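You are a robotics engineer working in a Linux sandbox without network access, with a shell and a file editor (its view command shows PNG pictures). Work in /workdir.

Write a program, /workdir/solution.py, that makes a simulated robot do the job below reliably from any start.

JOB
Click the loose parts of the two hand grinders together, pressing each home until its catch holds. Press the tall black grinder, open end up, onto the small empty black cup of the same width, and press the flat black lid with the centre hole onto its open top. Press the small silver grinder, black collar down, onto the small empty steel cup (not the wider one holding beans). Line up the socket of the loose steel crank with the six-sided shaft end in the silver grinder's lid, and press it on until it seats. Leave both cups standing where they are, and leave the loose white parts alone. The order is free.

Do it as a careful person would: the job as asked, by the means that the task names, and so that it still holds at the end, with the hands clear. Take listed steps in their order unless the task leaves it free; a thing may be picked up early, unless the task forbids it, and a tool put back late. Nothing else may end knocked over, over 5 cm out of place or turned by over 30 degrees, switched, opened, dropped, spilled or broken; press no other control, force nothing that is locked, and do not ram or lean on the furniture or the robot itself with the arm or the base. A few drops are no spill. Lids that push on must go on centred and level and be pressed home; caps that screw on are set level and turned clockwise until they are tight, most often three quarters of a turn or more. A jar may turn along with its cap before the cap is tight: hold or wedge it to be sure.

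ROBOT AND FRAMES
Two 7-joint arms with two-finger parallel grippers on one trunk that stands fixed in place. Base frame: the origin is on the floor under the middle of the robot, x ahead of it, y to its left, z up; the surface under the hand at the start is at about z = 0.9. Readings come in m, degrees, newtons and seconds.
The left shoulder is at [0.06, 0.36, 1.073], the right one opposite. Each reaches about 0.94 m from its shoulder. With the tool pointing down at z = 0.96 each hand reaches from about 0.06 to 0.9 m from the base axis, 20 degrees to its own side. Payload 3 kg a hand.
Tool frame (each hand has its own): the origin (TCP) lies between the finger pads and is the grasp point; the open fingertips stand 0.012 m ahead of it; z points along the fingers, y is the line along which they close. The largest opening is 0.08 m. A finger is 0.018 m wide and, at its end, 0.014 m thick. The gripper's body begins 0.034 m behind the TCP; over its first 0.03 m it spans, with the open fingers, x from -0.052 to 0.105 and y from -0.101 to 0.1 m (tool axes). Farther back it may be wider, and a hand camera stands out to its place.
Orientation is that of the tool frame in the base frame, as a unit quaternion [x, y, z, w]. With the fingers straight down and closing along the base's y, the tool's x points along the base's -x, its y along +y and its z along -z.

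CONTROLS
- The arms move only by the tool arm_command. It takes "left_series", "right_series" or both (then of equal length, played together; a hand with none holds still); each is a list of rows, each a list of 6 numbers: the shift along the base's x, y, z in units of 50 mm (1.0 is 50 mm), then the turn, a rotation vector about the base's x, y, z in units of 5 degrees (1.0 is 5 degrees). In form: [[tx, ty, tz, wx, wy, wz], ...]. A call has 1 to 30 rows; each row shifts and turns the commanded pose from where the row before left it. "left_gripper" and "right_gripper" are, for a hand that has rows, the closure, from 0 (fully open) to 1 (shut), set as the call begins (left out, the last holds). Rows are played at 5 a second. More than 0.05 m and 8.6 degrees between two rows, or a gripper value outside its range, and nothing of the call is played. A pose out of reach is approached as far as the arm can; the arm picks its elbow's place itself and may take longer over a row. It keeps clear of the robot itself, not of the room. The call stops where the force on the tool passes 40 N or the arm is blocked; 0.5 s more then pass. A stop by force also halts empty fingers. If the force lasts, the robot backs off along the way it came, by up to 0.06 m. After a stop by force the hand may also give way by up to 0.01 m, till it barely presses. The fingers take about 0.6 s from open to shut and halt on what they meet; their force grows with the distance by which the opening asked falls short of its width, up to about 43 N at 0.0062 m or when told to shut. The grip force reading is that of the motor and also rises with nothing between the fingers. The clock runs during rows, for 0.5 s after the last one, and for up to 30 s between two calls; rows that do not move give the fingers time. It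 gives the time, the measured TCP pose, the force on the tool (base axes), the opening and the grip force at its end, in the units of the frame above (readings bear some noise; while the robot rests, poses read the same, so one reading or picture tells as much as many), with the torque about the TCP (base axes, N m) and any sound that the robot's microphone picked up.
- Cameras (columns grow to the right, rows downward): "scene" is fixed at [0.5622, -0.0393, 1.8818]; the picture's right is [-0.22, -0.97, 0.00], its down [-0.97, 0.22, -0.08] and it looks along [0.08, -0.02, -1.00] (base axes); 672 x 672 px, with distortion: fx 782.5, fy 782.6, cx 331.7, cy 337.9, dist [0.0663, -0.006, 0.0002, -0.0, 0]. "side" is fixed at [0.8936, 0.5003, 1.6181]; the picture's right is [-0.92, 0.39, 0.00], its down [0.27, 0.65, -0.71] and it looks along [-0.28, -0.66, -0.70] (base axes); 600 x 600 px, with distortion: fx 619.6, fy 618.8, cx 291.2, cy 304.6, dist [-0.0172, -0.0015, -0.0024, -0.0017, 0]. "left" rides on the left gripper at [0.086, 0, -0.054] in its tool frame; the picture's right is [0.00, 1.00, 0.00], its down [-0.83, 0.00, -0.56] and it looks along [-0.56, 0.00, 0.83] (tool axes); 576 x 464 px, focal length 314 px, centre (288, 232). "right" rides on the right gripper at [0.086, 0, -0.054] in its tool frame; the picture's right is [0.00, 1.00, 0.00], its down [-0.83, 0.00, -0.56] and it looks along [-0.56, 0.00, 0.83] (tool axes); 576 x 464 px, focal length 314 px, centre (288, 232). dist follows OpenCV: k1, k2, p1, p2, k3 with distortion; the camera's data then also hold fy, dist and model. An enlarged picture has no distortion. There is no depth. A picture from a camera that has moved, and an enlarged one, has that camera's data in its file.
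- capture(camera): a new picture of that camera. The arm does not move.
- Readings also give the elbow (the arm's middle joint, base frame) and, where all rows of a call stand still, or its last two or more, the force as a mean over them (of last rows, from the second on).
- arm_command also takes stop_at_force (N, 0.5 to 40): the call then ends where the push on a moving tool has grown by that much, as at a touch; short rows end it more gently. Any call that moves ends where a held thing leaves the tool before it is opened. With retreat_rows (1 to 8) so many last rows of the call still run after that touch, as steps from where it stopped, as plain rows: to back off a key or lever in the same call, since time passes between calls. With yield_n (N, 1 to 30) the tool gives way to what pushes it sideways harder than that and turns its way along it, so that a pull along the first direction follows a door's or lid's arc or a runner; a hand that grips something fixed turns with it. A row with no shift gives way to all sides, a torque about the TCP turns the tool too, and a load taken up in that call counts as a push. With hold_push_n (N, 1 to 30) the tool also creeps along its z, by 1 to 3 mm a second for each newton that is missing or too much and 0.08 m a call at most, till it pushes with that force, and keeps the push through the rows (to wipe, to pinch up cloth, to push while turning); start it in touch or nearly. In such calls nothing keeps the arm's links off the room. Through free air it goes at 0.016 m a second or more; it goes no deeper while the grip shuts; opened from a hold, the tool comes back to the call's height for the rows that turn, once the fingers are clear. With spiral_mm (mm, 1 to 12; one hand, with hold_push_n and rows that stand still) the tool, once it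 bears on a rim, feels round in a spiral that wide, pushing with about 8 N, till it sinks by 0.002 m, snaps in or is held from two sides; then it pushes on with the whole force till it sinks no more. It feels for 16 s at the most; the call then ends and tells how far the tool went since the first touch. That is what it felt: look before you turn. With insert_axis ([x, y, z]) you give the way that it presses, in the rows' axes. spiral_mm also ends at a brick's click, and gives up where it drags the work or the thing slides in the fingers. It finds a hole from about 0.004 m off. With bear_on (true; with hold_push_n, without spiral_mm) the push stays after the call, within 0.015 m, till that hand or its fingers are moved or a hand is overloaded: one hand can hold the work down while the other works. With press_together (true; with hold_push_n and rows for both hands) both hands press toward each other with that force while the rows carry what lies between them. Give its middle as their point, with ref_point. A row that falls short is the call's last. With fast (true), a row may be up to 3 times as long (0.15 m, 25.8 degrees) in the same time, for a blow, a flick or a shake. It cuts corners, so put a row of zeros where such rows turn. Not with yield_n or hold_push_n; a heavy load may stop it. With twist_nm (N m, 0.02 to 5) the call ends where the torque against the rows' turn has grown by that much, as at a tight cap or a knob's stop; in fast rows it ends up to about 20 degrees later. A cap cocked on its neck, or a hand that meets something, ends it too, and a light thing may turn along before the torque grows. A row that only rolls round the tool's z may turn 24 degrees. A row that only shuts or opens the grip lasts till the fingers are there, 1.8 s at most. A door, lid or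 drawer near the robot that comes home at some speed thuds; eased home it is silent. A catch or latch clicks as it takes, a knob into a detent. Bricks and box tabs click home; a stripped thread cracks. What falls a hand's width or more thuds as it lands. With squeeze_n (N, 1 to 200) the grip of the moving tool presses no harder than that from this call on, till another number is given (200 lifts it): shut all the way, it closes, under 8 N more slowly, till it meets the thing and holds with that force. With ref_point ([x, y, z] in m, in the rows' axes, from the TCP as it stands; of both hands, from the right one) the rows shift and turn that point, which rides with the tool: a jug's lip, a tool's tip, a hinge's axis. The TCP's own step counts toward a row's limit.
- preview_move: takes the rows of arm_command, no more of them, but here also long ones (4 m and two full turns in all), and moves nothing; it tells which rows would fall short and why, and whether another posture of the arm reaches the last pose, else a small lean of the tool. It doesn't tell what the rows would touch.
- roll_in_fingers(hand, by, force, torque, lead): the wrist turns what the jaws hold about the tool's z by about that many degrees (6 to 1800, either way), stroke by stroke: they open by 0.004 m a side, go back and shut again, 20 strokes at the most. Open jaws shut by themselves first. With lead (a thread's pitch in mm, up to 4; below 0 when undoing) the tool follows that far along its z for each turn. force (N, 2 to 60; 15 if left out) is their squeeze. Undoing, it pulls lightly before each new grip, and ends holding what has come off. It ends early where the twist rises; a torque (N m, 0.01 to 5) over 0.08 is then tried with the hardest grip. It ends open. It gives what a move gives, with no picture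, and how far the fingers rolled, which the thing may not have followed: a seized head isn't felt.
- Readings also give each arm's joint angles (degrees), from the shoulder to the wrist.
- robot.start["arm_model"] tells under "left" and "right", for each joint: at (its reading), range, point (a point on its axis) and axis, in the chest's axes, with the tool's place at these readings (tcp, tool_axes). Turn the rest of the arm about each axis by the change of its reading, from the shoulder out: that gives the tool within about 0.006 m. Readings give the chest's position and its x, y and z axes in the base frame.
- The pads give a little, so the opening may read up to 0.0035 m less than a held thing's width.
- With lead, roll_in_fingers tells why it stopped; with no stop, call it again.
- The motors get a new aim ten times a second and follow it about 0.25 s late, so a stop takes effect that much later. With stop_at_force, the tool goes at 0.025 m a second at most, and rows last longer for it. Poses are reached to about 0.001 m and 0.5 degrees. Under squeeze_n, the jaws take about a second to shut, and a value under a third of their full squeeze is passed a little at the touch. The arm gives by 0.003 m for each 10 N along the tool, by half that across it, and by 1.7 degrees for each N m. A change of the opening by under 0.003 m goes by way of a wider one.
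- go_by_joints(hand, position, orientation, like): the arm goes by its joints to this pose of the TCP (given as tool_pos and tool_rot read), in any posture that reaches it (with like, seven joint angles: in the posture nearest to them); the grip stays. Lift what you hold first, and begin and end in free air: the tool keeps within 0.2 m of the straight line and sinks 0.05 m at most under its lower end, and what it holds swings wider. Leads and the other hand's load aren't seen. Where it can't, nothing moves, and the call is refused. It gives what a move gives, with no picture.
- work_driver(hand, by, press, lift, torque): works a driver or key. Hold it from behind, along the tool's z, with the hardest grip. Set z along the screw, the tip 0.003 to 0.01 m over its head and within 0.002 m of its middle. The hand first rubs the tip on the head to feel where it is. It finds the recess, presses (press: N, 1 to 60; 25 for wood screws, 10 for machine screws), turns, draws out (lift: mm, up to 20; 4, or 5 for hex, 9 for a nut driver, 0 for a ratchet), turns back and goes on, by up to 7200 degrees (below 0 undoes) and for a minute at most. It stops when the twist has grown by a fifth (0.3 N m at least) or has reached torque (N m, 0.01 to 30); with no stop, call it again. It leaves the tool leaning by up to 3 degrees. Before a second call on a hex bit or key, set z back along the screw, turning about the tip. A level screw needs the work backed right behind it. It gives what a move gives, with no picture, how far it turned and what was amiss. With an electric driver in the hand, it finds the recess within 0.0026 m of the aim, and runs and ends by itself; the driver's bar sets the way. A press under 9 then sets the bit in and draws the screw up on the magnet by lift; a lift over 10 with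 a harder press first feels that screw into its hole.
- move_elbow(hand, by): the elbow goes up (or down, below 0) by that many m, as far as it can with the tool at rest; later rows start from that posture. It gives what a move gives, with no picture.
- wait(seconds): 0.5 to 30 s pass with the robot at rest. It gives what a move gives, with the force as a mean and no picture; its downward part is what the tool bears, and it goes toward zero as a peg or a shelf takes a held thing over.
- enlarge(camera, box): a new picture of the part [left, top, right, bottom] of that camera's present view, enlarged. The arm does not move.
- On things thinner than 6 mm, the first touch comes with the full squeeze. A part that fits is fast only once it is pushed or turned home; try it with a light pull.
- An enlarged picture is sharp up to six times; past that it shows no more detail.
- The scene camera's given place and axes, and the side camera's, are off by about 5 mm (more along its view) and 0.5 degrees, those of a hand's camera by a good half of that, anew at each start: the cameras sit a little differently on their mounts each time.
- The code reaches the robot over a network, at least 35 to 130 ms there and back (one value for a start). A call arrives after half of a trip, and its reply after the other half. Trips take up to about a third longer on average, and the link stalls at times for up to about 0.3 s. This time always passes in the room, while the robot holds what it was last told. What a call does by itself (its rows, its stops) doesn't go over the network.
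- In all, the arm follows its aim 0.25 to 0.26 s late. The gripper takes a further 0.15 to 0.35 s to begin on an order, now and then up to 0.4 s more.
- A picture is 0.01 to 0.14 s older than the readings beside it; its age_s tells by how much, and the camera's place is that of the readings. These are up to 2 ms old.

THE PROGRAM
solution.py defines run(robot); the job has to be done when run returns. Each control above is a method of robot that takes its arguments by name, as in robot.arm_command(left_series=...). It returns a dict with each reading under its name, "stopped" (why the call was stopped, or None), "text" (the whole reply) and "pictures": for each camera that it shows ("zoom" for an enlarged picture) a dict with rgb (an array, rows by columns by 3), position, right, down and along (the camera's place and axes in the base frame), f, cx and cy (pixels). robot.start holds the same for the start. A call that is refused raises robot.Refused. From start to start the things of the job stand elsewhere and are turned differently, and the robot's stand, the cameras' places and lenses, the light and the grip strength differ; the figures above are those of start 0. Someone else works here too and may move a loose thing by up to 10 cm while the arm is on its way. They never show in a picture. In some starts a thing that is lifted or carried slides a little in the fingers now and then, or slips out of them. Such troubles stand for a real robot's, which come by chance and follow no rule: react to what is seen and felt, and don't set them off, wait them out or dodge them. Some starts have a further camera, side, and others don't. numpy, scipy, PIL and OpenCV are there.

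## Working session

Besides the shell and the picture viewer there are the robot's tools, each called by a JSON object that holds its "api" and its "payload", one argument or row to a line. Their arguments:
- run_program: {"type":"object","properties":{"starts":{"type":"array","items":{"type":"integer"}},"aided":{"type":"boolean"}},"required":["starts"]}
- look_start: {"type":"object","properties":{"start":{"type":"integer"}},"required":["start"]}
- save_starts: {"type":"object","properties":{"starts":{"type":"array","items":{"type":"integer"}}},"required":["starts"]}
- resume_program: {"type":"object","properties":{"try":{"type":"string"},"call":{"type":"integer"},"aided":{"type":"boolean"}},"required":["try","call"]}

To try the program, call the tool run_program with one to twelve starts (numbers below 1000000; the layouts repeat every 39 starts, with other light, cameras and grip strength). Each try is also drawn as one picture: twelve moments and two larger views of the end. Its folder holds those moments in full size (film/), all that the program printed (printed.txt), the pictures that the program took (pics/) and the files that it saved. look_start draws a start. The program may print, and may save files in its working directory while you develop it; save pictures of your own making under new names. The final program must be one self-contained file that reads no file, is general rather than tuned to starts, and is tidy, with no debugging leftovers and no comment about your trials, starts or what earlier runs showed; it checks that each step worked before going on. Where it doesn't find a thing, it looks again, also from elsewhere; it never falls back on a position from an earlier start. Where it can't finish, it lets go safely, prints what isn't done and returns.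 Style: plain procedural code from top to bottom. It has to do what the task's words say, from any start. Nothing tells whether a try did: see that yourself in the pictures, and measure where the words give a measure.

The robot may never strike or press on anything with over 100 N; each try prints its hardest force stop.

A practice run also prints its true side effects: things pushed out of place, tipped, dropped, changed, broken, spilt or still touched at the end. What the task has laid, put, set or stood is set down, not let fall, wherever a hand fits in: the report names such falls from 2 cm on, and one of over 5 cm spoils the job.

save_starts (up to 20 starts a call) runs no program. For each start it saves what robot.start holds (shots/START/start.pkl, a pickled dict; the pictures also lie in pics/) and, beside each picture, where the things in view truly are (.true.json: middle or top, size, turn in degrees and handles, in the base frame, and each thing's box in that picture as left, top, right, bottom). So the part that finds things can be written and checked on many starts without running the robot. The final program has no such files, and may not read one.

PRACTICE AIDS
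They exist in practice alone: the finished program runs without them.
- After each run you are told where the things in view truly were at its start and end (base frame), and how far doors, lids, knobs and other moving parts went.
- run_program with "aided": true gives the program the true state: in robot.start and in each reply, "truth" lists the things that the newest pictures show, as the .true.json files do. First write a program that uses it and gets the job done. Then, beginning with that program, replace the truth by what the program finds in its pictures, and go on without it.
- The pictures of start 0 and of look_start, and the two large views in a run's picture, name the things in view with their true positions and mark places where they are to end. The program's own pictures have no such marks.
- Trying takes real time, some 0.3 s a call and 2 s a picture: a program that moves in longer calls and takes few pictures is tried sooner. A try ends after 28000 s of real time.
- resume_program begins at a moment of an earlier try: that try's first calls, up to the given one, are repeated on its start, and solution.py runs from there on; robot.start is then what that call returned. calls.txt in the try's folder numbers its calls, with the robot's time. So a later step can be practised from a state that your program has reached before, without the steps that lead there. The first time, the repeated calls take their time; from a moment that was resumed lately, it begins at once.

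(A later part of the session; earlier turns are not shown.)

{"api": "run_program", "payload": {
  "starts": [59,60,61,62,63,64,65,66,67,78,93,94]
}}

```text
start 59: the program ran to its end; ended at 515 s after 224 calls; force stops 0; side effects: none; picture: runs/052_start59/film.png
truly, at the start (base frame, m): tall grinder catch cup middle [0.701, 0.127, 0.926], turned -25.0 degrees; tall coffee grinder middle [0.76, -0.04, 0.973], turned 90.0 degrees; small grinder catch cup middle [0.792, 0.036, 0.926], turned 92.0 degrees; small grinder hex drive middle [0.74, -0.3, 0.998], turned 90.0 degrees; plunger middle [0.649, 0.405, 1.023], turned 110.0 degrees; small grinder crank handle middle [0.61, -0.181, 0.902], turned 90.0 degrees; small grinder crank knob middle [0.61, -0.13, 0.923], turned to -0.0 degrees (shut 0.0, open 360.0); coffee press middle [0.64, 0.43, 0.986], turned 110.0 degrees; small grinder lid middle [0.74, -0.3, 1.0], turned 90.0 degrees; tall grinder lid middle [0.72, 0.23, 0.906], turned 90.0 degrees; small coffee grinder middle [0.74, -0.3, 0.961], turned 90.0 degrees; tall grinder shaft middle [0.76, -0.04, 0.957], turned to -0.0 degrees (shut 0.0, open 360.0)
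truly, at the end (base frame, m): tall grinder catch cup middle [0.701, 0.127, 0.926], turned -25.0 degrees; tall coffee grinder middle [0.701, 0.127, 1.002], turned 90.0 degrees; small grinder catch cup middle [0.792, 0.036, 0.926], turned 92.0 degrees; small grinder hex drive middle [0.792, 0.036, 1.027], turned 150.0 degrees; plunger middle [0.649, 0.405, 1.023], turned 110.0 degrees; coffee press middle [0.64, 0.43, 0.986], turned 110.0 degrees; tall grinder lid middle [0.701, 0.127, 1.054], turned -162.0 degrees
truly, parts that move: small grinder crank knob turns from 0 (shut) to 360 (open) degrees: -0 at the start, -0 to -0 on the way, 0 at the end; tall grinder shaft turns from 0 (shut) to 360 (open) degrees: -0 at the start, -0 to -0 on the way, -0 at the end; small grinder shaft turns from 0 (shut) to 360 (open) degrees: -0 at the start, -0 to -0 on the way, -0 at the end
the black grinder has clicked onto the black cup
the silver grinder has clicked onto the steel cup
the lid has clicked onto the black grinder
the crank has clicked onto the silver grinder

start 60: the program ran to its end; ended at 465 s after 206 calls; force stops 0; side effects: none; picture: runs/052_start60/film.png
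truly, at the start (base frame, m): tall grinder catch cup middle [0.605, 0.151, 0.926], turned 17.0 degrees; tall coffee grinder middle [0.76, 0.01, 0.973], turned 90.0 degrees; small grinder catch cup middle [0.873, -0.259, 0.926], turned -138.0 degrees; small grinder hex drive middle [0.74, -0.25, 0.998], turned 90.0 degrees; plunger middle [0.649, 0.455, 1.023], turned 110.0 degrees; tall grinder lid middle [0.72, 0.28, 0.906], turned 90.0 degrees; tall grinder shaft middle [0.76, 0.01, 0.957], turned to -0.0 degrees (shut 0.0, open 360.0); coffee press middle [0.64, 0.48, 0.986], turned 110.0 degrees; small grinder lid middle [0.74, -0.25, 1.0], turned 90.0 degrees; small grinder crank knob middle [0.61, -0.08, 0.923], turned to -0.0 degrees (shut 0.0, open 360.0); small grinder crank handle middle [0.61, -0.131, 0.902], turned 90.0 degrees; small coffee grinder middle [0.74, -0.25, 0.961], turned 90.0 degrees
truly, at the end (base frame, m): tall grinder catch cup middle [0.605, 0.151, 0.926], turned 17.0 degrees; tall coffee grinder middle [0.605, 0.151, 1.002], turned 90.0 degrees; small grinder catch cup middle [0.873, -0.259, 0.926], turned -138.0 degrees; small grinder hex drive middle [0.873, -0.259, 1.027], turned 90.0 degrees; plunger middle [0.649, 0.455, 1.023], turned 110.0 degrees; tall grinder lid middle [0.605, 0.151, 1.054], turned 78.0 degrees; coffee press middle [0.64, 0.48, 0.986], turned 110.0 degrees; tall grinder shaft middle [0.605, 0.151, 0.987], turned to -0.0 degrees (shut 0.0, open 360.0)
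truly, parts that move: tall grinder shaft turns from 0 (shut) to 360 (open) degrees: -0 at the start, -0 to -0 on the way, -0 at the end; small grinder crank knob turns from 0 (shut) to 360 (open) degrees: -0 at the start, -0 to 0.2 on the way, 0.2 at the end; small grinder shaft turns from 0 (shut) to 360 (open) degrees: -0 at the start, -0.1 to -0 on the way, -0.1 at the end
the black grinder has clicked onto the black cup
the lid has clicked onto the black grinder
the silver grinder has clicked onto the steel cup
the crank has clicked onto the silver grinder

start 61: the program ran to its end; ended at 609 s after 297 calls; force stops 0; side effects: none; picture: runs/052_start61/film.png
truly, at the start (base frame, m): tall grinder catch cup middle [0.681, 0.084, 0.926], turned -141.0 degrees; tall coffee grinder middle [0.71, 0.01, 0.973], turned 90.0 degrees; small grinder catch cup middle [0.836, -0.028, 0.926], turned 9.0 degrees; small grinder hex drive middle [0.69, -0.25, 0.998], turned 90.0 degrees; small grinder lid middle [0.69, -0.25, 1.0], turned 90.0 degrees; small coffee grinder middle [0.69, -0.25, 0.961], turned 90.0 degrees; small grinder crank handle middle [0.56, -0.131, 0.902], turned 90.0 degrees; plunger middle [0.599, 0.455, 1.023], turned 110.0 degrees; small grinder crank knob middle [0.56, -0.08, 0.923], turned to -0.0 degrees (shut 0.0, open 360.0); tall grinder lid middle [0.67, 0.28, 0.906], turned 90.0 degrees; tall grinder shaft middle [0.71, 0.01, 0.957], turned to -0.0 degrees (shut 0.0, open 360.0); coffee press middle [0.59, 0.48, 0.986], turned 110.0 degrees; tall grinder ring burr middle [0.71, 0.01, 0.918], turned 90.0 degrees; tall grinder cone burr middle [0.71, 0.01, 0.918], turned 90.0 degrees; small grinder click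 washer middle [0.825, -0.142, 0.902], turned 105.0 degrees; kitchen scale middle [0.89, 0.36, 0.909], turned 90.0 degrees
truly, at the end (base frame, m): tall grinder catch cup middle [0.68, 0.085, 0.926], turned -141.0 degrees; tall coffee grinder middle [0.68, 0.085, 1.002], turned 90.0 degrees; small grinder catch cup middle [0.836, -0.028, 0.926], turned 9.0 degrees; small grinder hex drive middle [0.836, -0.028, 1.027], turned 90.0 degrees; plunger middle [0.599, 0.455, 1.023], turned 110.0 degrees; coffee press middle [0.59, 0.48, 0.986], turned 110.0 degrees; glass succulent planter middle [0.59, -0.56, 0.942], turned 90.0 degrees; tall grinder lid middle [0.68, 0.085, 1.054], turned 78.0 degrees
truly, parts that move: small grinder crank knob turns from 0 (shut) to 360 (open) degrees: -0 at the start, -0 to -0 on the way, -0 at the end; tall grinder shaft turns from 0 (shut) to 360 (open) degrees: -0 at the start, -0 to -0 on the way, -0 at the end; kitchen scale tare button slides from 0 (shut) to 2 (open) mm: -0 at the start, -0 to -0 on the way, -0 at the end
the black grinder has clicked onto the black cup
the lid has clicked onto the black grinder
the silver grinder has clicked onto the steel cup
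the crank has clicked onto the silver grinder

start 62: the program ran to its end; ended at 737 s after 319 calls; force stops 0; side effects: none; picture: runs/052_start62/film.png
truly, at the start (base frame, m): tall grinder catch cup middle [0.603, 0.098, 0.926], turned -38.0 degrees; tall coffee grinder middle [0.76, 0.01, 0.973], turned 90.0 degrees; small grinder catch cup middle [0.83, 0.036, 0.926], turned -78.0 degrees; small grinder hex drive middle [0.74, -0.25, 0.998], turned 90.0 degrees; small grinder lid middle [0.74, -0.25, 1.0], turned 90.0 degrees; plunger middle [0.649, 0.455, 1.023], turned 110.0 degrees; small coffee grinder middle [0.74, -0.25, 0.961], turned 90.0 degrees; tall grinder lid middle [0.72, 0.28, 0.906], turned 90.0 degrees; coffee press middle [0.64, 0.48, 0.986], turned 110.0 degrees; small grinder crank handle middle [0.61, -0.131, 0.902], turned 90.0 degrees; small grinder crank knob middle [0.61, -0.08, 0.923], turned to -0.0 degrees (shut 0.0, open 360.0); glass succulent planter middle [0.64, -0.56, 0.942], turned 90.0 degrees; tall grinder shaft middle [0.76, 0.01, 0.957], turned to -0.0 degrees (shut 0.0, open 360.0)
truly, at the end (base frame, m): tall grinder catch cup middle [0.602, 0.099, 0.926], turned -37.0 degrees; tall coffee grinder middle [0.602, 0.099, 1.002], turned 86.0 degrees; small grinder catch cup middle [0.829, 0.036, 0.926], turned -78.0 degrees; small grinder hex drive middle [0.829, 0.036, 1.027], turned 90.0 degrees; plunger middle [0.649, 0.455, 1.023], turned 110.0 degrees; tall grinder lid middle [0.602, 0.099, 1.054], turned 78.0 degrees; coffee press middle [0.64, 0.48, 0.986], turned 110.0 degrees
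truly, parts that move: small grinder crank knob turns from 0 (shut) to 360 (open) degrees: -0 at the start, -0 to 8.9 on the way, 8.9 at the end; tall grinder shaft turns from 0 (shut) to 360 (open) degrees: -0 at the start, -0 to -0 on the way, -0 at the end; small grinder shaft turns from 0 (shut) to 360 (open) degrees: 0 at the start, 0 to 0 on the way, 0 at the end
the black grinder has clicked onto the black cup
the silver grinder has clicked onto the steel cup
the lid has clicked onto the black grinder
setback: the crank cannot be brought to its seat in this grip
the crank has clicked onto the silver grinder

start 63: the program ran to its end; ended at 552 s after 263 calls; force stops 0; side effects: none; picture: runs/052_start63/film.png
truly, at the start (base frame, m): tall grinder catch cup middle [0.67, 0.101, 0.926], turned -86.0 degrees; tall coffee grinder middle [0.76, -0.04, 0.973], turned 90.0 degrees; small grinder catch cup middle [0.795, -0.211, 0.926], turned 124.0 degrees; small grinder hex drive middle [0.74, -0.3, 0.998], turned 90.0 degrees; small grinder lid middle [0.74, -0.3, 1.0], turned 90.0 degrees; small coffee grinder middle [0.74, -0.3, 0.961], turned 90.0 degrees; small grinder crank handle middle [0.61, -0.181, 0.902], turned 90.0 degrees; plunger middle [0.649, 0.405, 1.023], turned 110.0 degrees; small grinder crank knob middle [0.61, -0.13, 0.923], turned to -0.0 degrees (shut 0.0, open 360.0); glass succulent planter middle [0.64, -0.61, 0.942], turned 90.0 degrees; tall grinder shaft middle [0.76, -0.04, 0.957], turned to -0.0 degrees (shut 0.0, open 360.0); tall grinder lid middle [0.72, 0.23, 0.906], turned 90.0 degrees; tall grinder ring burr middle [0.76, -0.04, 0.918], turned 90.0 degrees; tall grinder cone burr middle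 [0.76, -0.04, 0.918], turned 90.0 degrees; coffee press middle [0.64, 0.43, 0.986], turned 110.0 degrees
truly, at the end (base frame, m): tall grinder catch cup middle [0.669, 0.101, 0.926], turned -86.0 degrees; tall coffee grinder middle [0.669, 0.101, 1.002], turned 102.0 degrees; small grinder catch cup middle [0.795, -0.211, 0.926], turned 124.0 degrees; small grinder hex drive middle [0.795, -0.211, 1.027], turned 102.0 degrees; plunger middle [0.649, 0.405, 1.023], turned 110.0 degrees; coffee press middle [0.64, 0.43, 0.986], turned 110.0 degrees; tall grinder lid middle [0.669, 0.101, 1.054], turned 42.0 degrees
truly, parts that move: small grinder crank knob turns from 0 (shut) to 360 (open) degrees: -0 at the start, -0 to 0.1 on the way, 0.1 at the end; tall grinder shaft turns from 0 (shut) to 360 (open) degrees: -0 at the start, -0 to -0 on the way, -0 at the end; small grinder shaft turns from 0 (shut) to 360 (open) degrees: -0 at the start, -0 to -0 on the way, -0 at the end; tall grinder burr spring slides from 0 (shut) to 2 (open) mm: 0 at the start, 0 to 0 on the way, 0 at the end
the black grinder has clicked onto the black cup
the silver grinder has clicked onto the steel cup
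the lid has clicked onto the black grinder
the crank has clicked onto the silver grinder

start 64: the program ran to its end; ended at 600 s after 263 calls; force stops 0; side effects: none; picture: runs/052_start64/film.png
truly, at the start (base frame, m): tall grinder catch cup middle [0.809, 0.149, 0.926], turned 100.0 degrees; tall coffee grinder middle [0.76, 0.06, 0.973], turned 90.0 degrees; small grinder catch cup middle [0.646, -0.24, 0.926], turned -47.0 degrees; small grinder hex drive middle [0.74, -0.2, 0.998], turned 90.0 degrees; tall grinder shaft middle [0.76, 0.06, 0.957], turned to -0.0 degrees (shut 0.0, open 360.0); small grinder lid middle [0.74, -0.2, 1.0], turned 90.0 degrees; small grinder crank handle middle [0.61, -0.081, 0.902], turned 90.0 degrees; tall grinder lid middle [0.72, 0.33, 0.906], turned 90.0 degrees; small coffee grinder middle [0.74, -0.2, 0.961], turned 90.0 degrees; small grinder crank knob middle [0.61, -0.03, 0.923], turned to -0.0 degrees (shut 0.0, open 360.0); coffee press middle [0.64, 0.53, 0.986], turned 110.0 degrees; glass succulent planter middle [0.64, -0.51, 0.942], turned 90.0 degrees
truly, at the end (base frame, m): tall grinder catch cup middle [0.808, 0.149, 0.926], turned 100.0 degrees; tall coffee grinder middle [0.808, 0.149, 1.002], turned 90.0 degrees; small grinder catch cup middle [0.664, -0.176, 0.926], turned -45.0 degrees; small grinder hex drive middle [0.664, -0.176, 1.027], turned 102.0 degrees; plunger middle [0.649, 0.505, 1.023], turned 110.0 degrees; small grinder lid middle [0.664, -0.176, 1.03], turned 102.0 degrees; coffee press middle [0.64, 0.53, 0.986], turned 110.0 degrees; small coffee grinder middle [0.664, -0.176, 0.99], turned 102.0 degrees; small grinder crank handle middle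 [0.7, -0.144, 1.037], turned 41.0 degrees; glass succulent planter middle [0.64, -0.51, 0.942], turned 90.0 degrees
truly, parts that move: tall grinder shaft turns from 0 (shut) to 360 (open) degrees: -0 at the start, -0 to -0 on the way, 0 at the end; small grinder crank knob turns from 0 (shut) to 360 (open) degrees: -0 at the start, -0 to -0 on the way, -0 at the end; small grinder shaft turns from 0 (shut) to 360 (open) degrees: -0 at the start, -0 to -0 on the way, -0 at the end; tall grinder burr spring slides from 0 (shut) to 2 (open) mm: 0 at the start, 0 to 0 on the way, 0 at the end
setback: the steel cup is not where it was seen
the silver grinder has clicked onto the steel cup
the black grinder has clicked onto the black cup
the lid has clicked onto the black grinder
the crank has clicked onto the silver grinder

start 65: the program ran to its end; ended at 722 s after 328 calls; force stops 0; side effects: none; picture: runs/052_start65/film.png
truly, at the start (base frame, m): tall grinder catch cup middle [0.749, 0.157, 0.926], turned -65.0 degrees; tall coffee grinder middle [0.81, 0.06, 0.973], turned 90.0 degrees; small grinder catch cup middle [0.679, 0.046, 0.926], turned 145.0 degrees; small grinder hex drive middle [0.79, -0.2, 0.998], turned 90.0 degrees; small grinder crank handle middle [0.66, -0.081, 0.902], turned 90.0 degrees; small grinder lid middle [0.79, -0.2, 1.0], turned 90.0 degrees; plunger middle [0.699, 0.505, 1.023], turned 110.0 degrees; small grinder crank knob middle [0.66, -0.03, 0.923], turned to -0.0 degrees (shut 0.0, open 360.0); small coffee grinder middle [0.79, -0.2, 0.961], turned 90.0 degrees; tall grinder lid middle [0.77, 0.33, 0.906], turned 90.0 degrees; coffee press middle [0.69, 0.53, 0.986], turned 110.0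 degrees; tall grinder shaft middle [0.81, 0.06, 0.957], turned to -0.0 degrees (shut 0.0, open 360.0); tall grinder ring burr middle [0.81, 0.06, 0.918], turned 90.0 degrees; tall grinder cone burr middle [0.81, 0.06, 0.918], turned 90.0 degrees; glass succulent planter middle [0.69, -0.51, 0.942], turned 90.0 degrees
truly, at the end (base frame, m): tall grinder catch cup middle [0.837, 0.135, 0.926], turned -70.0 degrees; tall coffee grinder middle [0.837, 0.135, 1.002], turned 90.0 degrees; small grinder catch cup middle [0.679, 0.046, 0.926], turned 145.0 degrees; small grinder hex drive middle [0.679, 0.046, 1.027], turned 114.0 degrees; plunger middle [0.699, 0.505, 1.023], turned 110.0 degrees
truly, parts that move: small grinder crank knob turns from 0 (shut) to 360 (open) degrees: -0 at the start, -0 to -0 on the way, -0 at the end; tall grinder shaft turns from 0 (shut) to 360 (open) degrees: -0 at the start, -0 to -0 on the way, -0 at the end; tall grinder burr spring slides from 0 (shut) to 2 (open) mm: 0 at the start, 0 to 0 on the way, 0 at the end
setback: the black cup is not where it was seen
the black grinder has clicked onto the black cup
the silver grinder has clicked onto the steel cup
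the lid has clicked onto the black grinder
the crank has clicked onto the silver grinder

start 66: the program ran to its end; ended at 600 s after 270 calls; force stops 0; side effects: none; picture: runs/052_start66/film.png
truly, at the start (base frame, m): tall grinder catch cup middle [0.824, -0.05, 0.926], turned -89.0 degrees; tall coffee grinder middle [0.76, 0.01, 0.973], turned 90.0 degrees; small grinder catch cup middle [0.832, 0.065, 0.926], turned -29.0 degrees; small grinder hex drive middle [0.74, -0.25, 0.998], turned 90.0 degrees; small grinder lid middle [0.74, -0.25, 1.0], turned 90.0 degrees; small coffee grinder middle [0.74, -0.25, 0.961], turned 90.0 degrees; small grinder crank handle middle [0.61, -0.131, 0.902], turned 90.0 degrees; small grinder crank knob middle [0.61, -0.08, 0.923], turned to -0.0 degrees (shut 0.0, open 360.0); plunger middle [0.649, 0.455, 1.023], turned 110.0 degrees; tall grinder shaft middle [0.76, 0.01, 0.957], turned to -0.0 degrees (shut 0.0, open 360.0); tall grinder lid middle [0.72, 0.28, 0.906], turned 90.0 degrees; glass succulent planter middle [0.64, -0.56, 0.942], turned 90.0 degrees; small grinder click washer middle [0.876, -0.141, 0.902], turned 105.0 degrees; tall grinder ring burr middle [0.76, 0.01, 0.918], turned 90.0 degrees; tall grinder cone burr middle [0.76, 0.01, 0.918], turned 90.0 degrees; coffee press middle [0.64, 0.48, 0.986], turned 110.0 degrees
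truly, at the end (base frame, m): tall grinder catch cup middle [0.824, -0.05, 0.926], turned -89.0 degrees; tall coffee grinder middle [0.824, -0.05, 1.002], turned 90.0 degrees; small grinder catch cup middle [0.832, 0.065, 0.926], turned -29.0 degrees; small grinder hex drive middle [0.832, 0.065, 1.027], turned 102.0 degrees; plunger middle [0.649, 0.455, 1.023], turned 110.0 degrees; coffee press middle [0.64, 0.48, 0.986], turned 110.0 degrees
truly, parts that move: small grinder crank knob turns from 0 (shut) to 360 (open) degrees: -0 at the start, -0.1 to -0 on the way, -0.1 at the end; tall grinder shaft turns from 0 (shut) to 360 (open) degrees: -0 at the start, -0 to -0 on the way, 0 at the end; tall grinder burr spring slides from 0 (shut) to 2 (open) mm: 0 at the start, 0 to 0 on the way, 0 at the end
the black grinder has clicked onto the black cup
the silver grinder has clicked onto the steel cup
the lid has clicked onto the black grinder
the crank has clicked onto the silver grinder

start 67: the program ran to its end; ended at 2353 s after 780 calls; force stops 0; side effects: none; picture: runs/052_start67/film.png
truly, at the start (base frame, m): tall grinder catch cup middle [0.837, 0.027, 0.926], turned -160.0 degrees; tall coffee grinder middle [0.71, 0.01, 0.973], turned 90.0 degrees; small grinder catch cup middle [0.632, -0.097, 0.926], turned -100.0 degrees; small grinder hex drive middle [0.69, -0.25, 0.998], turned 90.0 degrees; small grinder lid middle [0.69, -0.25, 1.0], turned 90.0 degrees; small grinder crank handle middle [0.56, -0.131, 0.902], turned 90.0 degrees; small coffee grinder middle [0.69, -0.25, 0.961], turned 90.0 degrees; tall grinder shaft middle [0.71, 0.01, 0.957], turned to -0.0 degrees (shut 0.0, open 360.0);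 plunger middle [0.599, 0.455, 1.023], turned 110.0 degrees; small grinder crank knob middle [0.56, -0.08, 0.923], turned to -0.0 degrees (shut 0.0, open 360.0); tall grinder lid middle [0.67, 0.28, 0.906], turned 90.0 degrees; coffee press middle [0.59, 0.48, 0.986], turned 110.0 degrees; glass succulent planter middle [0.59, -0.56, 0.942], turned 90.0 degrees
truly, at the end (base frame, m): tall grinder catch cup middle [0.837, 0.027, 0.926], turned -160.0 degrees; tall coffee grinder middle [0.837, 0.027, 1.002], turned 90.0 degrees; small grinder catch cup middle [0.615, -0.188, 0.926], turned -111.0 degrees; small grinder hex drive middle [0.615, -0.188, 1.027], turned 102.0 degrees; plunger middle [0.599, 0.455, 1.023], turned 110.0 degrees; small grinder lid middle [0.615, -0.188, 1.03], turned 102.0 degrees; coffee press middle [0.59, 0.48, 0.986], turned 110.0 degrees; small coffee grinder middle [0.615, -0.188, 0.99], turned 102.0 degrees; glass succulent planter middle [0.59, -0.56, 0.942], turned 90.0 degrees; small grinder crank handle middle [0.56, -0.131, 0.902], turned 90.0 degrees
truly, parts that move: tall grinder shaft turns from 0 (shut) to 360 (open) degrees: -0 at the start, -0 to -0 on the way, -0 at the end; small grinder crank knob turns from 0 (shut) to 360 (open) degrees: -0 at the start, -0 to -0 on the way, -0 at the end; kitchen scale tare button slides from 0 (shut) to 2 (open) mm: -0 at the start, -0 to -0 on the way, -0 at the end; small grinder shaft turns from 0 (shut) to 360 (open) degrees: -0 at the start, -0 to -0 on the way, -0 at the end; tall grinder burr spring slides from 0 (shut) to 2 (open) mm: 0 at the start, 0 to 0 on the way, 0 at the end
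setback: the steel cup is not where it was seen
the silver grinder has clicked onto the steel cup
the black grinder has clicked onto the black cup
the lid has clicked onto the black grinder
setback: no loose part can be reached
setback: no loose part can be reached
setback: no loose part can be reached
setback: no loose part can be reached
setback: no loose part can be reached
setback: no loose part can be reached
setback: no loose part can be reached
setback: no loose part can be reached
setback: no loose part can be reached
setback: no loose part can be reached
setback: no loose part can be reached
setback: no loose part can be reached
setback: no loose part can be reached
setback: no loose part can be reached
setback: no loose part can be reached
setback: no loose part can be reached
setback: no loose part can be reached
setback: no loose part can be reached
setback: no loose part can be reached
not done: the crank is not on the silver grinder

start 78: the program ran to its end; ended at 467 s after 198 calls; force stops 0; side effects: none; picture: runs/052_start78/film.png
truly, at the start (base frame, m): tall grinder catch cup middle [0.684, 0.136, 0.926], turned -163.0 degrees; tall coffee grinder middle [0.81, -0.04, 0.973], turned 90.0 degrees; small grinder catch cup middle [0.723, -0.033, 0.926], turned 100.0 degrees; small grinder hex drive middle [0.79, -0.3, 0.998], turned 90.0 degrees; plunger middle [0.699, 0.405, 1.023], turned 110.0 degrees; small grinder lid middle [0.79, -0.3, 1.0], turned 90.0 degrees; coffee press middle [0.69, 0.43, 0.986], turned 110.0 degrees; small grinder crank handle middle [0.66, -0.181, 0.902], turned 90.0 degrees; small coffee grinder middle [0.79, -0.3, 0.961], turned 90.0 degrees; tall grinder lid middle [0.77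, 0.23, 0.906], turned 90.0 degrees; small grinder crank knob middle [0.66, -0.13, 0.923], turned to -0.0 degrees (shut 0.0, open 360.0); tall grinder shaft middle [0.81, -0.04, 0.957], turned to -0.0 degrees (shut 0.0, open 360.0); glass succulent planter middle [0.69, -0.61, 0.942], turned 90.0 degrees
truly, at the end (base frame, m): tall grinder catch cup middle [0.683, 0.136, 0.926], turned -163.0 degrees; tall coffee grinder middle [0.683, 0.136, 1.002], turned 102.0 degrees; small grinder catch cup middle [0.723, -0.033, 0.926], turned 101.0 degrees; small grinder hex drive middle [0.723, -0.033, 1.027], turned 104.0 degrees; plunger middle [0.699, 0.405, 1.023], turned 110.0 degrees; tall grinder lid middle [0.684, 0.136, 1.055], turned 18.0 degrees; coffee press middle [0.69, 0.43, 0.986], turned 110.0 degrees
truly, parts that move: small grinder crank knob turns from 0 (shut) to 360 (open) degrees: -0 at the start, -0 to 0.1 on the way, 0.1 at the end; tall grinder shaft turns from 0 (shut) to 360 (open) degrees: -0 at the start, -0 to -0 on the way, -0 at the end
the black grinder has clicked onto the black cup
the lid has clicked onto the black grinder
the silver grinder has clicked onto the steel cup
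the crank has clicked onto the silver grinder

start 93: the program ran to its end; ended at 1460 s after 628 calls; force stops 0; side effects: none; picture: runs/052_start93/film.png
truly, at the start (base frame, m): tall grinder catch cup middle [0.856, 0.002, 0.926], turned 98.0 degrees; tall coffee grinder middle [0.76, 0.01, 0.973], turned 90.0 degrees; small grinder catch cup middle [0.629, -0.011, 0.926], turned 89.0 degrees; small grinder hex drive middle [0.74, -0.25, 0.998], turned 90.0 degrees; small grinder lid middle [0.74, -0.25, 1.0], turned 90.0 degrees; plunger middle [0.649, 0.455, 1.023], turned 110.0 degrees; small coffee grinder middle [0.74, -0.25, 0.961], turned 90.0 degrees; small grinder crank handle middle [0.61, -0.131, 0.902], turned 90.0 degrees; small grinder crank knob middle [0.61, -0.08, 0.923], turned to -0.0 degrees (shut 0.0, open 360.0); tall grinder lid middle [0.72, 0.28, 0.906], turned 90.0 degrees; coffee press middle [0.64, 0.48, 0.986], turned 110.0 degrees; tall grinder shaft middle [0.76, 0.01, 0.957], turned to -0.0 degrees (shut 0.0, open 360.0)
truly, at the end (base frame, m): tall grinder catch cup middle [0.856, 0.002, 0.926], turned 98.0 degrees; tall coffee grinder middle [0.856, 0.002, 1.002], turned 66.0 degrees; small grinder catch cup middle [0.629, -0.011, 0.926], turned 89.0 degrees; small grinder hex drive middle [0.629, -0.011, 1.027], turned 90.0 degrees; plunger middle [0.649, 0.455, 1.023], turned 110.0 degrees; coffee press middle [0.64, 0.48, 0.986], turned 110.0 degrees
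truly, parts that move: small grinder crank knob turns from 0 (shut) to 360 (open) degrees: -0 at the start, -0.1 to -0 on the way, 0 at the end; tall grinder shaft turns from 0 (shut) to 360 (open) degrees: -0 at the start, -0 to -0 on the way, 0 at the end; kitchen scale tare button slides from 0 (shut) to 2 (open) mm: -0 at the start, -0 to -0 on the way, -0 at the end; small grinder shaft turns from 0 (shut) to 360 (open) degrees: -0 at the start, -0 to -0 on the way, -0 at the end; tall grinder burr spring slides from 0 (shut) to 2 (open) mm: 0 at the start, 0 to 0 on the way, 0 at the end
setback: the black grinder has moved
setback: the black grinder has moved
setback: the black grinder has moved
setback: the black grinder has moved
the black grinder has clicked onto the black cup
the silver grinder has clicked onto the steel cup
the lid has clicked onto the black grinder
setback: the crank did not go home
the crank has clicked onto the silver grinder

start 94: the program ran to its end; ended at 490 s after 233 calls; force stops 0; side effects: none; picture: runs/052_start94/film.png
truly, at the start (base frame, m): tall grinder catch cup middle [0.675, 0.196, 0.926], turned 167.0 degrees; tall coffee grinder middle [0.76, 0.01, 0.973], turned 90.0 degrees; small grinder catch cup middle [0.649, -0.296, 0.926], turned -132.0 degrees; small grinder hex drive middle [0.74, -0.25, 0.998], turned 90.0 degrees; plunger middle [0.649, 0.455, 1.023], turned 110.0 degrees; tall grinder lid middle [0.72, 0.28, 0.906], turned 90.0 degrees; small grinder lid middle [0.74, -0.25, 1.0], turned 90.0 degrees; coffee press middle [0.64, 0.48, 0.986], turned 110.0 degrees; small grinder crank handle middle [0.61, -0.131, 0.902], turned 90.0 degrees; small coffee grinder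 middle [0.74, -0.25, 0.961], turned 90.0 degrees; small grinder crank knob middle [0.61, -0.08, 0.923], turned to -0.0 degrees (shut 0.0, open 360.0); tall grinder shaft middle [0.76, 0.01, 0.957], turned to -0.0 degrees (shut 0.0, open 360.0); glass succulent planter middle [0.64, -0.56, 0.942], turned 90.0 degrees
truly, at the end (base frame, m): tall grinder catch cup middle [0.675, 0.197, 0.926], turned 167.0 degrees; tall coffee grinder middle [0.675, 0.197, 1.002], turned 102.0 degrees; small grinder catch cup middle [0.649, -0.295, 0.926], turned -132.0 degrees; small grinder hex drive middle [0.649, -0.295, 1.027], turned 90.0 degrees; plunger middle [0.649, 0.455, 1.023], turned 110.0 degrees; small grinder lid middle [0.649, -0.295, 1.03], turned 90.0 degrees; small grinder crank handle middle [0.692, -0.272, 1.037], turned 29.0 degrees; small coffee grinder middle [0.649, -0.295, 0.99], turned 90.0 degrees; tall grinder lid middle [0.675, 0.197, 1.054], turned 66.0 degrees; coffee press middle [0.64, 0.48, 0.986], turned 110.0 degrees; small grinder crank knob middle [0.733, -0.25, 1.067], turned to -0.1 degrees (shut 0.0, open 360.0); tall grinder shaft middle [0.675, 0.197, 0.987], turned to -0.0 degrees (shut 0.0, open 360.0)
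truly, parts that move: small grinder crank knob turns from 0 (shut) to 360 (open) degrees: -0 at the start, -0.1 to -0 on the way, -0.1 at the end; tall grinder shaft turns from 0 (shut) to 360 (open) degrees: -0 at the start, -0 to -0 on the way, -0 at the end; kitchen scale tare button slides from 0 (shut) to 2 (open) mm: -0 at the start, -0 to -0 on the way, -0 at the end
the black grinder has clicked onto the black cup
the lid has clicked onto the black grinder
the silver grinder has clicked onto the steel cup
the crank has clicked onto the silver grinder
```

View /workdir/runs/052_start67/film.png

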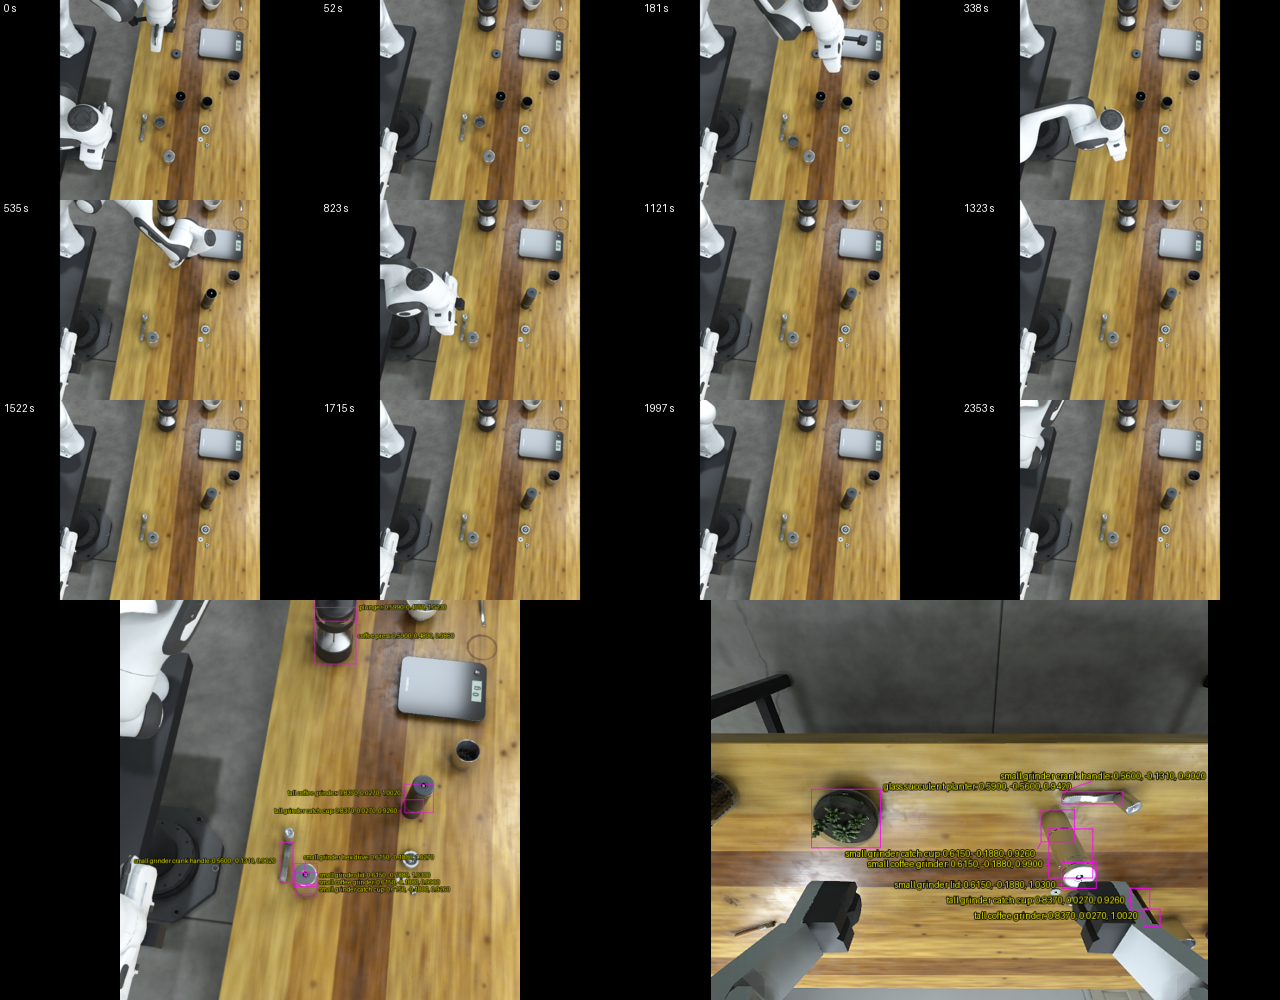

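```bash
cd /workdir; ls runs/052_start67 runs/052_start93; ls runs/052_start67/pics | head -70 | tr '\n' ' '; echo; cat res.py; cat src/dbg.py; cat ed.py; sed -n 1,12p runs/052_start67/calls.txt | cut -c1-200
```

```text
runs/052_start67:
calls.txt
film
film.png
pics
printed.txt
solution.py

runs/052_start93:
calls.txt
film
film.png
pics
printed.txt
solution.py
000_left.json 000_left.png 000_right.json 000_right.png 000_scene.json 000_scene.png 000_side.json 000_side.png 004_scene.json 004_scene.png 005_side.json 005_side.png 008_left.json 008_left.png 011_left.json 011_left.png 014_left.json 014_left.png 016_left.json 016_left.png 021_right.json 021_right.png 024_right.json 024_right.png 027_right.json 027_right.png 029_right.json 029_right.png 034_zoom.json 034_zoom.png 036_zoom.json 036_zoom.png 039_zoom.json 039_zoom.png 041_zoom.json 041_zoom.png 044_zoom.json 044_zoom.png 046_zoom.json 046_zoom.png 049_zoom.json 049_zoom.png 052_zoom.json 052_zoom.png 054_zoom.json 054_zoom.png 061_zoom.json 061_zoom.png 063_zoom.json 063_zoom.png 067_scene.json 067_scene.png 068_side.json 068_side.png 071_left.json 071_left.png 073_left.json 073_left.png 076_left.json 076_left.png 078_left.json 078_left.png 084_right.json 084_right.png 086_right.json 086_right.png 089_right.json 089_right.png 091_right.json 091_right.png 
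# python3 res.py RUN VIEW [extra.py]: prints the call to resume at, and builds a solution that restores the state of that view
import sys,pickle,re,subprocess
run,vid=sys.argv[1],int(sys.argv[2])
f=f'/workdir/runs/{run}/view_{vid:03d}.pkl'; d=pickle.load(open(f,'rb'))
calls=[l.split() for l in open(f'/workdir/runs/{run}/calls.txt') if l[0].isdigit()]
c=[x for x in calls if x[3]=='arm_command' and float(x[1])<=d['time']+0.051][-1]
print('resume',run,'call',c[:4])
subprocess.run('sh build.sh',shell=True)
s=open('solution.py').read()+f'''
old_begin=begin
def begin(robot):
    old_begin(robot)
    d=pickle.load(open({f!r},'rb'))
    state.update(mount=d['mount'],table=d['table'],things=d['things'],held=d['held'],n=300)
    state.update(d['rest'])
    map_room(d['rest']['heights']*COARSE)
    state['lens']={{h:robot.capture(camera=h)['pictures'][h] for h in HANDS}}
    for k in ('scene','side'):
        try: state['lens'][k]=robot.capture(camera=k)['pictures'][k]
        except robot.Refused: pass
'''
if len(sys.argv)>3: s+=open(sys.argv[3]).read()
open('solution.py','w').write(s)
import pickle, os  #DBG
np.set_printoptions(precision=4, suppress=True, linewidth=200)  #DBG
def trace(hand, r, options):  #DBG
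    extra = [l[:150] for l in r['text'].split('\n') if not l.startswith(('time_s', 'left_', 'right_', 'chest', 'stopped')) and 'joints allow' not in l]  #DBG
    print(f"{r['time_s']:.1f}", hand[0], *r[hand + '_tool_pos'], tool_angles(hand, *tool_pose(hand)).round(1), 'F', *r[hand + '_contact_force'], 'T', *r[hand + '_torque'], 'g', r[hand + '_finger_gap'], 'e', ((tool_pose(hand)[0] - state['aim'][hand][0]) * 1000).round(1), 'J', *np.round(r[hand + '_joint angles']).astype(int), 'E', *np.round(r[hand + '_elbow'], 3), options or '', (r['stopped'] or '')[:330], extra or '')  #DBG
def keep(view):  #DBG
    state['n'] = state.get('n', 0) + 1  #DBG
    view['id'] = state['n']  #DBG
    d = dict(view, truth=state['truth'], mount={k: v.copy() for k, v in state['mount'].items()}, table=state['table'], time=state['reply']['time_s'], held=pickle.loads(pickle.dumps(state['held'])), things=pickle.loads(pickle.dumps(state['things'])), gap=view['hand'] and opening_of(view['hand']))  #DBG
    d['rest'] = {k: state[k] for k in ('loose', 'clutter', 'outline', 'tables', 'calibrated', 'doubts', 'setbacks', 'unreached') if k in state}  #DBG
    d['rest']['heights'] = (state['room'] < 0).sum(0).astype(np.uint8)  #DBG
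    d['rgb'] = cv2.imencode('.png', view['rgb'])[1]  #DBG
    pickle.dump(d, open(f"view_{state['n']:03d}.pkl", 'wb'))  #DBG
TN={'black grinder':'tall coffee grinder','silver grinder':'small coffee grinder','lid':'tall grinder lid','crank':'small grinder crank handle'}  #DBG
def true_grip(hand):  #DBG
    p, A = held_pose(hand)  #DBG
    return [('TRUE', ((np.array(t['centre']) - p) @ A * 1000).round(1), t.get('yaw'), t.get('tilt')) for t in state['truth'] or [] if t['name'] == TN[state['held'][hand]['name']]]  #DBG
def show(robot, hand, name):  #DBG
    for t in state['truth'] or []:  #DBG
        if t['name'] == TN[name]: print('   TRUE', name, state['n'], t['centre'], t.get('yaw'), t.get('tilt'))  #DBG
import re
def sub(path,old,new,count=1):
    s=open(path).read()
    assert old in s,(path,old[:60])
    open(path,'w').write(s.replace(old,new,count))
def redef(path,name,new):
    s=open(path).read()
    start=re.search(r'^def '+name+r'\(',s,re.M).start()
    end=re.search(r'\n\n\n(?=\S)|\Z',s[start:]).start()+start
    if new.strip(): s=s[:start]+new.strip('\n')+(s[end:] if end<len(s) else '\n')
    else: s=s[:start]+s[end:].lstrip('\n')
    open(path,'w').write(s)
A,B,C,D,E=['/workdir/src/'+n+'.py' for n in ('a_base','b_see','c_find','d_work','e_run')]
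1 3.5 s arm_command
2 5.9 s arm_command
3 6.0 s capture
4 6.2 s capture
5 7.8 s arm_command
6 10.0 s arm_command
7 10.1 s capture
8 13.2 s arm_command
9 13.3 s capture
10 19.8 s arm_command
11 20.0 s capture
12 23.1 s arm_command
```

```bash
cd /workdir && ls *.py *.sh | tr '\n' ' '; echo; grep -l "next_choice\|best_choice" *.py | tr '\n' ' '; echo; nproc; ls runs | tail -40 | tr '\n' ' '; du -sh runs; df -h . | tail -1; grep -n "DBG" src/d_work.py src/e_run.py | cut -c1-220
```

```text
build.sh dev.py dr.sh dv.py e1.py ed.py ends.py ends2.py final.sh fs.py ft.py ft2.py ft3.py ft4.py g1.py g2.py g3.py g4.py g5.py g6.py g7.py g8.py hv.py lg.sh lib0.py ls.sh mkclutter.py mont.py plantest.py res.py sl.py solution.py solution_tidy_v9.py t1.py t10.py t11.py t2.py t3.py t4.py t5.py t6.py t7.py t8.py t9.py vm.py 
plantest.py solution.py solution_tidy_v9.py t1.py 
2
043_start39 043_start54 043_start56 043_start84 043_start85 043_start86 043_start87 043_start88 043_start89 043_start90 043_start91 043_start92 044_start20 044_start21 044_start22 044_start23 044_start24 044_start25 044_start26 044_start27 044_start28 045_start22 046_start22 047_start22 048_start22 049_start22 050_start22 051_start22 052_start59 052_start60 052_start61 052_start62 052_start63 052_start64 052_start65 052_start66 052_start67 052_start78 052_start93 052_start94 6.7G	runs
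/dev/vda        252G  8.2G   74G  11% /
src/d_work.py:174:    print("PLAN", choice["name"], choice["hand"], round(lean_of(choice["grip"][1])), round(choice["cost"]), round(cost), choice["aside"])  #DBG
src/d_work.py:192:    print("   again", name, view["id"], ((place - thing["place"]) * 1000).round(2), round(angle_between(axes, thing["axes"]), 1), round(score, 2), round(stay, 2))  #DBG
src/d_work.py:296:        slide = fit[0] - TIP[held["name"]] * fit[1][:, 2] - place + TIP[held["name"]] * axes[:, 2]  #DBG
src/d_work.py:297:        print("   grip", held["name"], view["id"], "tip", (slide @ axes * 1000).round(2), "turn", Rotation.from_matrix(axes.T @ fit[1]).as_rotvec(degrees=True).round(1), round(fits[-1][2], 2), round(fit
src/d_work.py:318:    print("SLID")  #DBG
src/d_work.py:387:        print("FEEL", name, (aim * 1000).round(1), (landing * 1000).round(1))  #DBG
src/d_work.py:402:        print("PRESS", force, (tool_pose(hand)[0] * 1000).round(1), state["clicks"] - clicks)  #DBG
src/d_work.py:468:    print("HOME", name, ((tool_pose(hand)[0] + axes @ fingertip(lean_of(axes), 0) - home_of(name)) * 1000).round(1), home)  #DBG
src/d_work.py:477:    print("LEFT", name, (tip_offset(hand) * 1000).round(1))  #DBG
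src/d_work.py:492:    print("DONE", name)  #DBG
src/d_work.py:515:    print("PERCH", name, ((place - home) * 1000).round(1), axes[:, 2].round(2), round(score, 2))  #DBG
src/e_run.py:73:            print("ERR", repr(trouble) if isinstance(trouble, KeyError) else trouble)  #DBG
src/e_run.py:76:    capture(robot, "scene"); print("END", state["loose"], state["setbacks"], state["clicks"], " " * 3000)  #DBG
```

```bash
cd /workdir && cat plantest.py; cat dev.py | head -40; ls shots | tr '\n' ' '; ls runs/044_start28 | head
```

```text
from dv import *
import time
exec(open('src/x_aid.py').read())
def setup(k):
    state.update(mount={h:np.zeros(6) for h in HANDS},table=0.9,things={},held={h:None for h in HANDS},loose=set(SEAT))
    for f in glob.glob(f'shots/{k}/**/*.true.json',recursive=True):
        t=json.load(open(f)); from_truth(t if isinstance(t,list) else t.get('things'))
    T=state['things']
    g=T['black grinder']['place'] if 'black grinder' in T else T['silver grinder']['place']+[0.02,0.26,0]
    for n,o in (('black grinder',(0,0)),('silver grinder',(-.02,-.26)),('lid',(-.04,.27)),('crank',(-.15,-.188))):
        T.setdefault(n,{'place':np.array([g[0]+o[0],g[1]+o[1],0.9+HEIGHT[n]]),'axes':turn('ZY',[90,11.4]) if n=='crank' else np.eye(3)})
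    state['clutter']=np.array([[g[0]-0.111,g[1]+0.445,0.055,1.125],[g[0]-0.12,g[1]-0.57,0.056,0.983],[g[0]+0.24,g[1]+0.16,0.03,0.96]])
    state['ground']=[t['place'][:2] for t in T.values()]
    return len(T)==6
if __name__=='__main__':
  for k in range(20):
    if not setup(k): print(k,'missing'); continue
    out=[]; t=time.time()
    try:
        while state['loose']:
            c=next_choice(); n=c['name']; out.append(f"{n[:6]} {c['hand'][0]} {lean_of(c['grip'][1]):.0f} ({c['cost']:.0f})")
            if c['aside'] is not None: state['things'][n]={'place':c['aside'],'axes':c['put']}; out.append('ASIDE %s'%c['aside'].round(2)); continue
            state['things'][n]={'place':home_of(n),'axes':np.eye(3) if n!='crank' else c['put']}; state['loose'].remove(n)
    except RuntimeError as e: out.append(str(e))
    print(k,' | '.join(out),round(time.time()-t))
import numpy as np, cv2, json, glob, pickle
from scipy.spatial.transform import Rotation as Rot
from scipy.optimize import least_squares
from scipy.ndimage import map_coordinates, gaussian_filter1d
np.set_printoptions(precision=4,suppress=True,linewidth=200)
def load(f):
    f=f.replace('.png','')
    d={k:(np.array(v) if isinstance(v,list) else v) for k,v in json.load(open(f+'.json')).items()}
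    d['rgb']=cv2.imread(f+'.png')[:,:,::-1].copy(); return d
def axes(p):
    A=np.array([p['right'],p['down'],p['along']]).T
    u,s,vt=np.linalg.svd(A); return u@vt
def proj(p,P,cal=np.zeros(6),fs=1):
    A=axes(p); c=p['position']+A@cal[:3]; A=A@Rot.from_rotvec(cal[3:6]).as_matrix()
    q=(np.asarray(P)-c)@A
    return q[...,:2]/q[...,2:]*p['f']*fs+[p['cx']-.5,p['cy']-.5]
def circ(c,r,n=90):
    a=np.arange(n)*2*np.pi/n; return np.array(c)+r*np.c_[np.cos(a),np.sin(a),0*a]
def chroma(rgb):
    x=cv2.GaussianBlur(rgb.astype(np.float32),(0,0),1); return (x[...,0]-x[...,2])/(x.max(2)+25)
def ortho(p,O,U,V,ur,vr,s=12,cal=np.zeros(6),tick=5):
    u=np.arange(ur[0]*s,ur[1]*s)/s/1000; v=np.arange(vr[1]*s,vr[0]*s,-1)/s/1000
    P=np.array(O)+u[None,:,None]*np.array(U)+v[:,None,None]*np.array(V)
    uv=proj(p,P,cal).astype(np.float32)
    im=cv2.remap(p['rgb'][:,:,::-1].copy(),uv[...,0],uv[...,1],cv2.INTER_CUBIC)
    for a in range(ur[0],ur[1]):
        if a%tick==0:
            cv2.putText(im,str(a),((a-ur[0])*s-8,12),0,.4,(255,0,0))
            for b in range(vr[0],vr[1]):
                if b%tick==0: cv2.circle(im,((a-ur[0])*s,(vr[1]-b)*s),1,(0,0,255),-1)
    for b in range(vr[0],vr[1]):
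        if b%tick==0: cv2.putText(im,str(b),(0,(vr[1]-b)*s+4),0,.4,(255,0,0))
    return im
def view(f):
    d=pickle.load(open(f,'rb')); d['rgb']=cv2.imdecode(d['rgb'],1); return d
0 1 10 11 12 13 14 15 16 17 18 19 2 3 4 5 6 7 8 9 calls.txt
film
film.png
pics
printed.txt
solution.py
view_001.pkl
view_002.pkl
view_003.pkl
view_004.pkl
```

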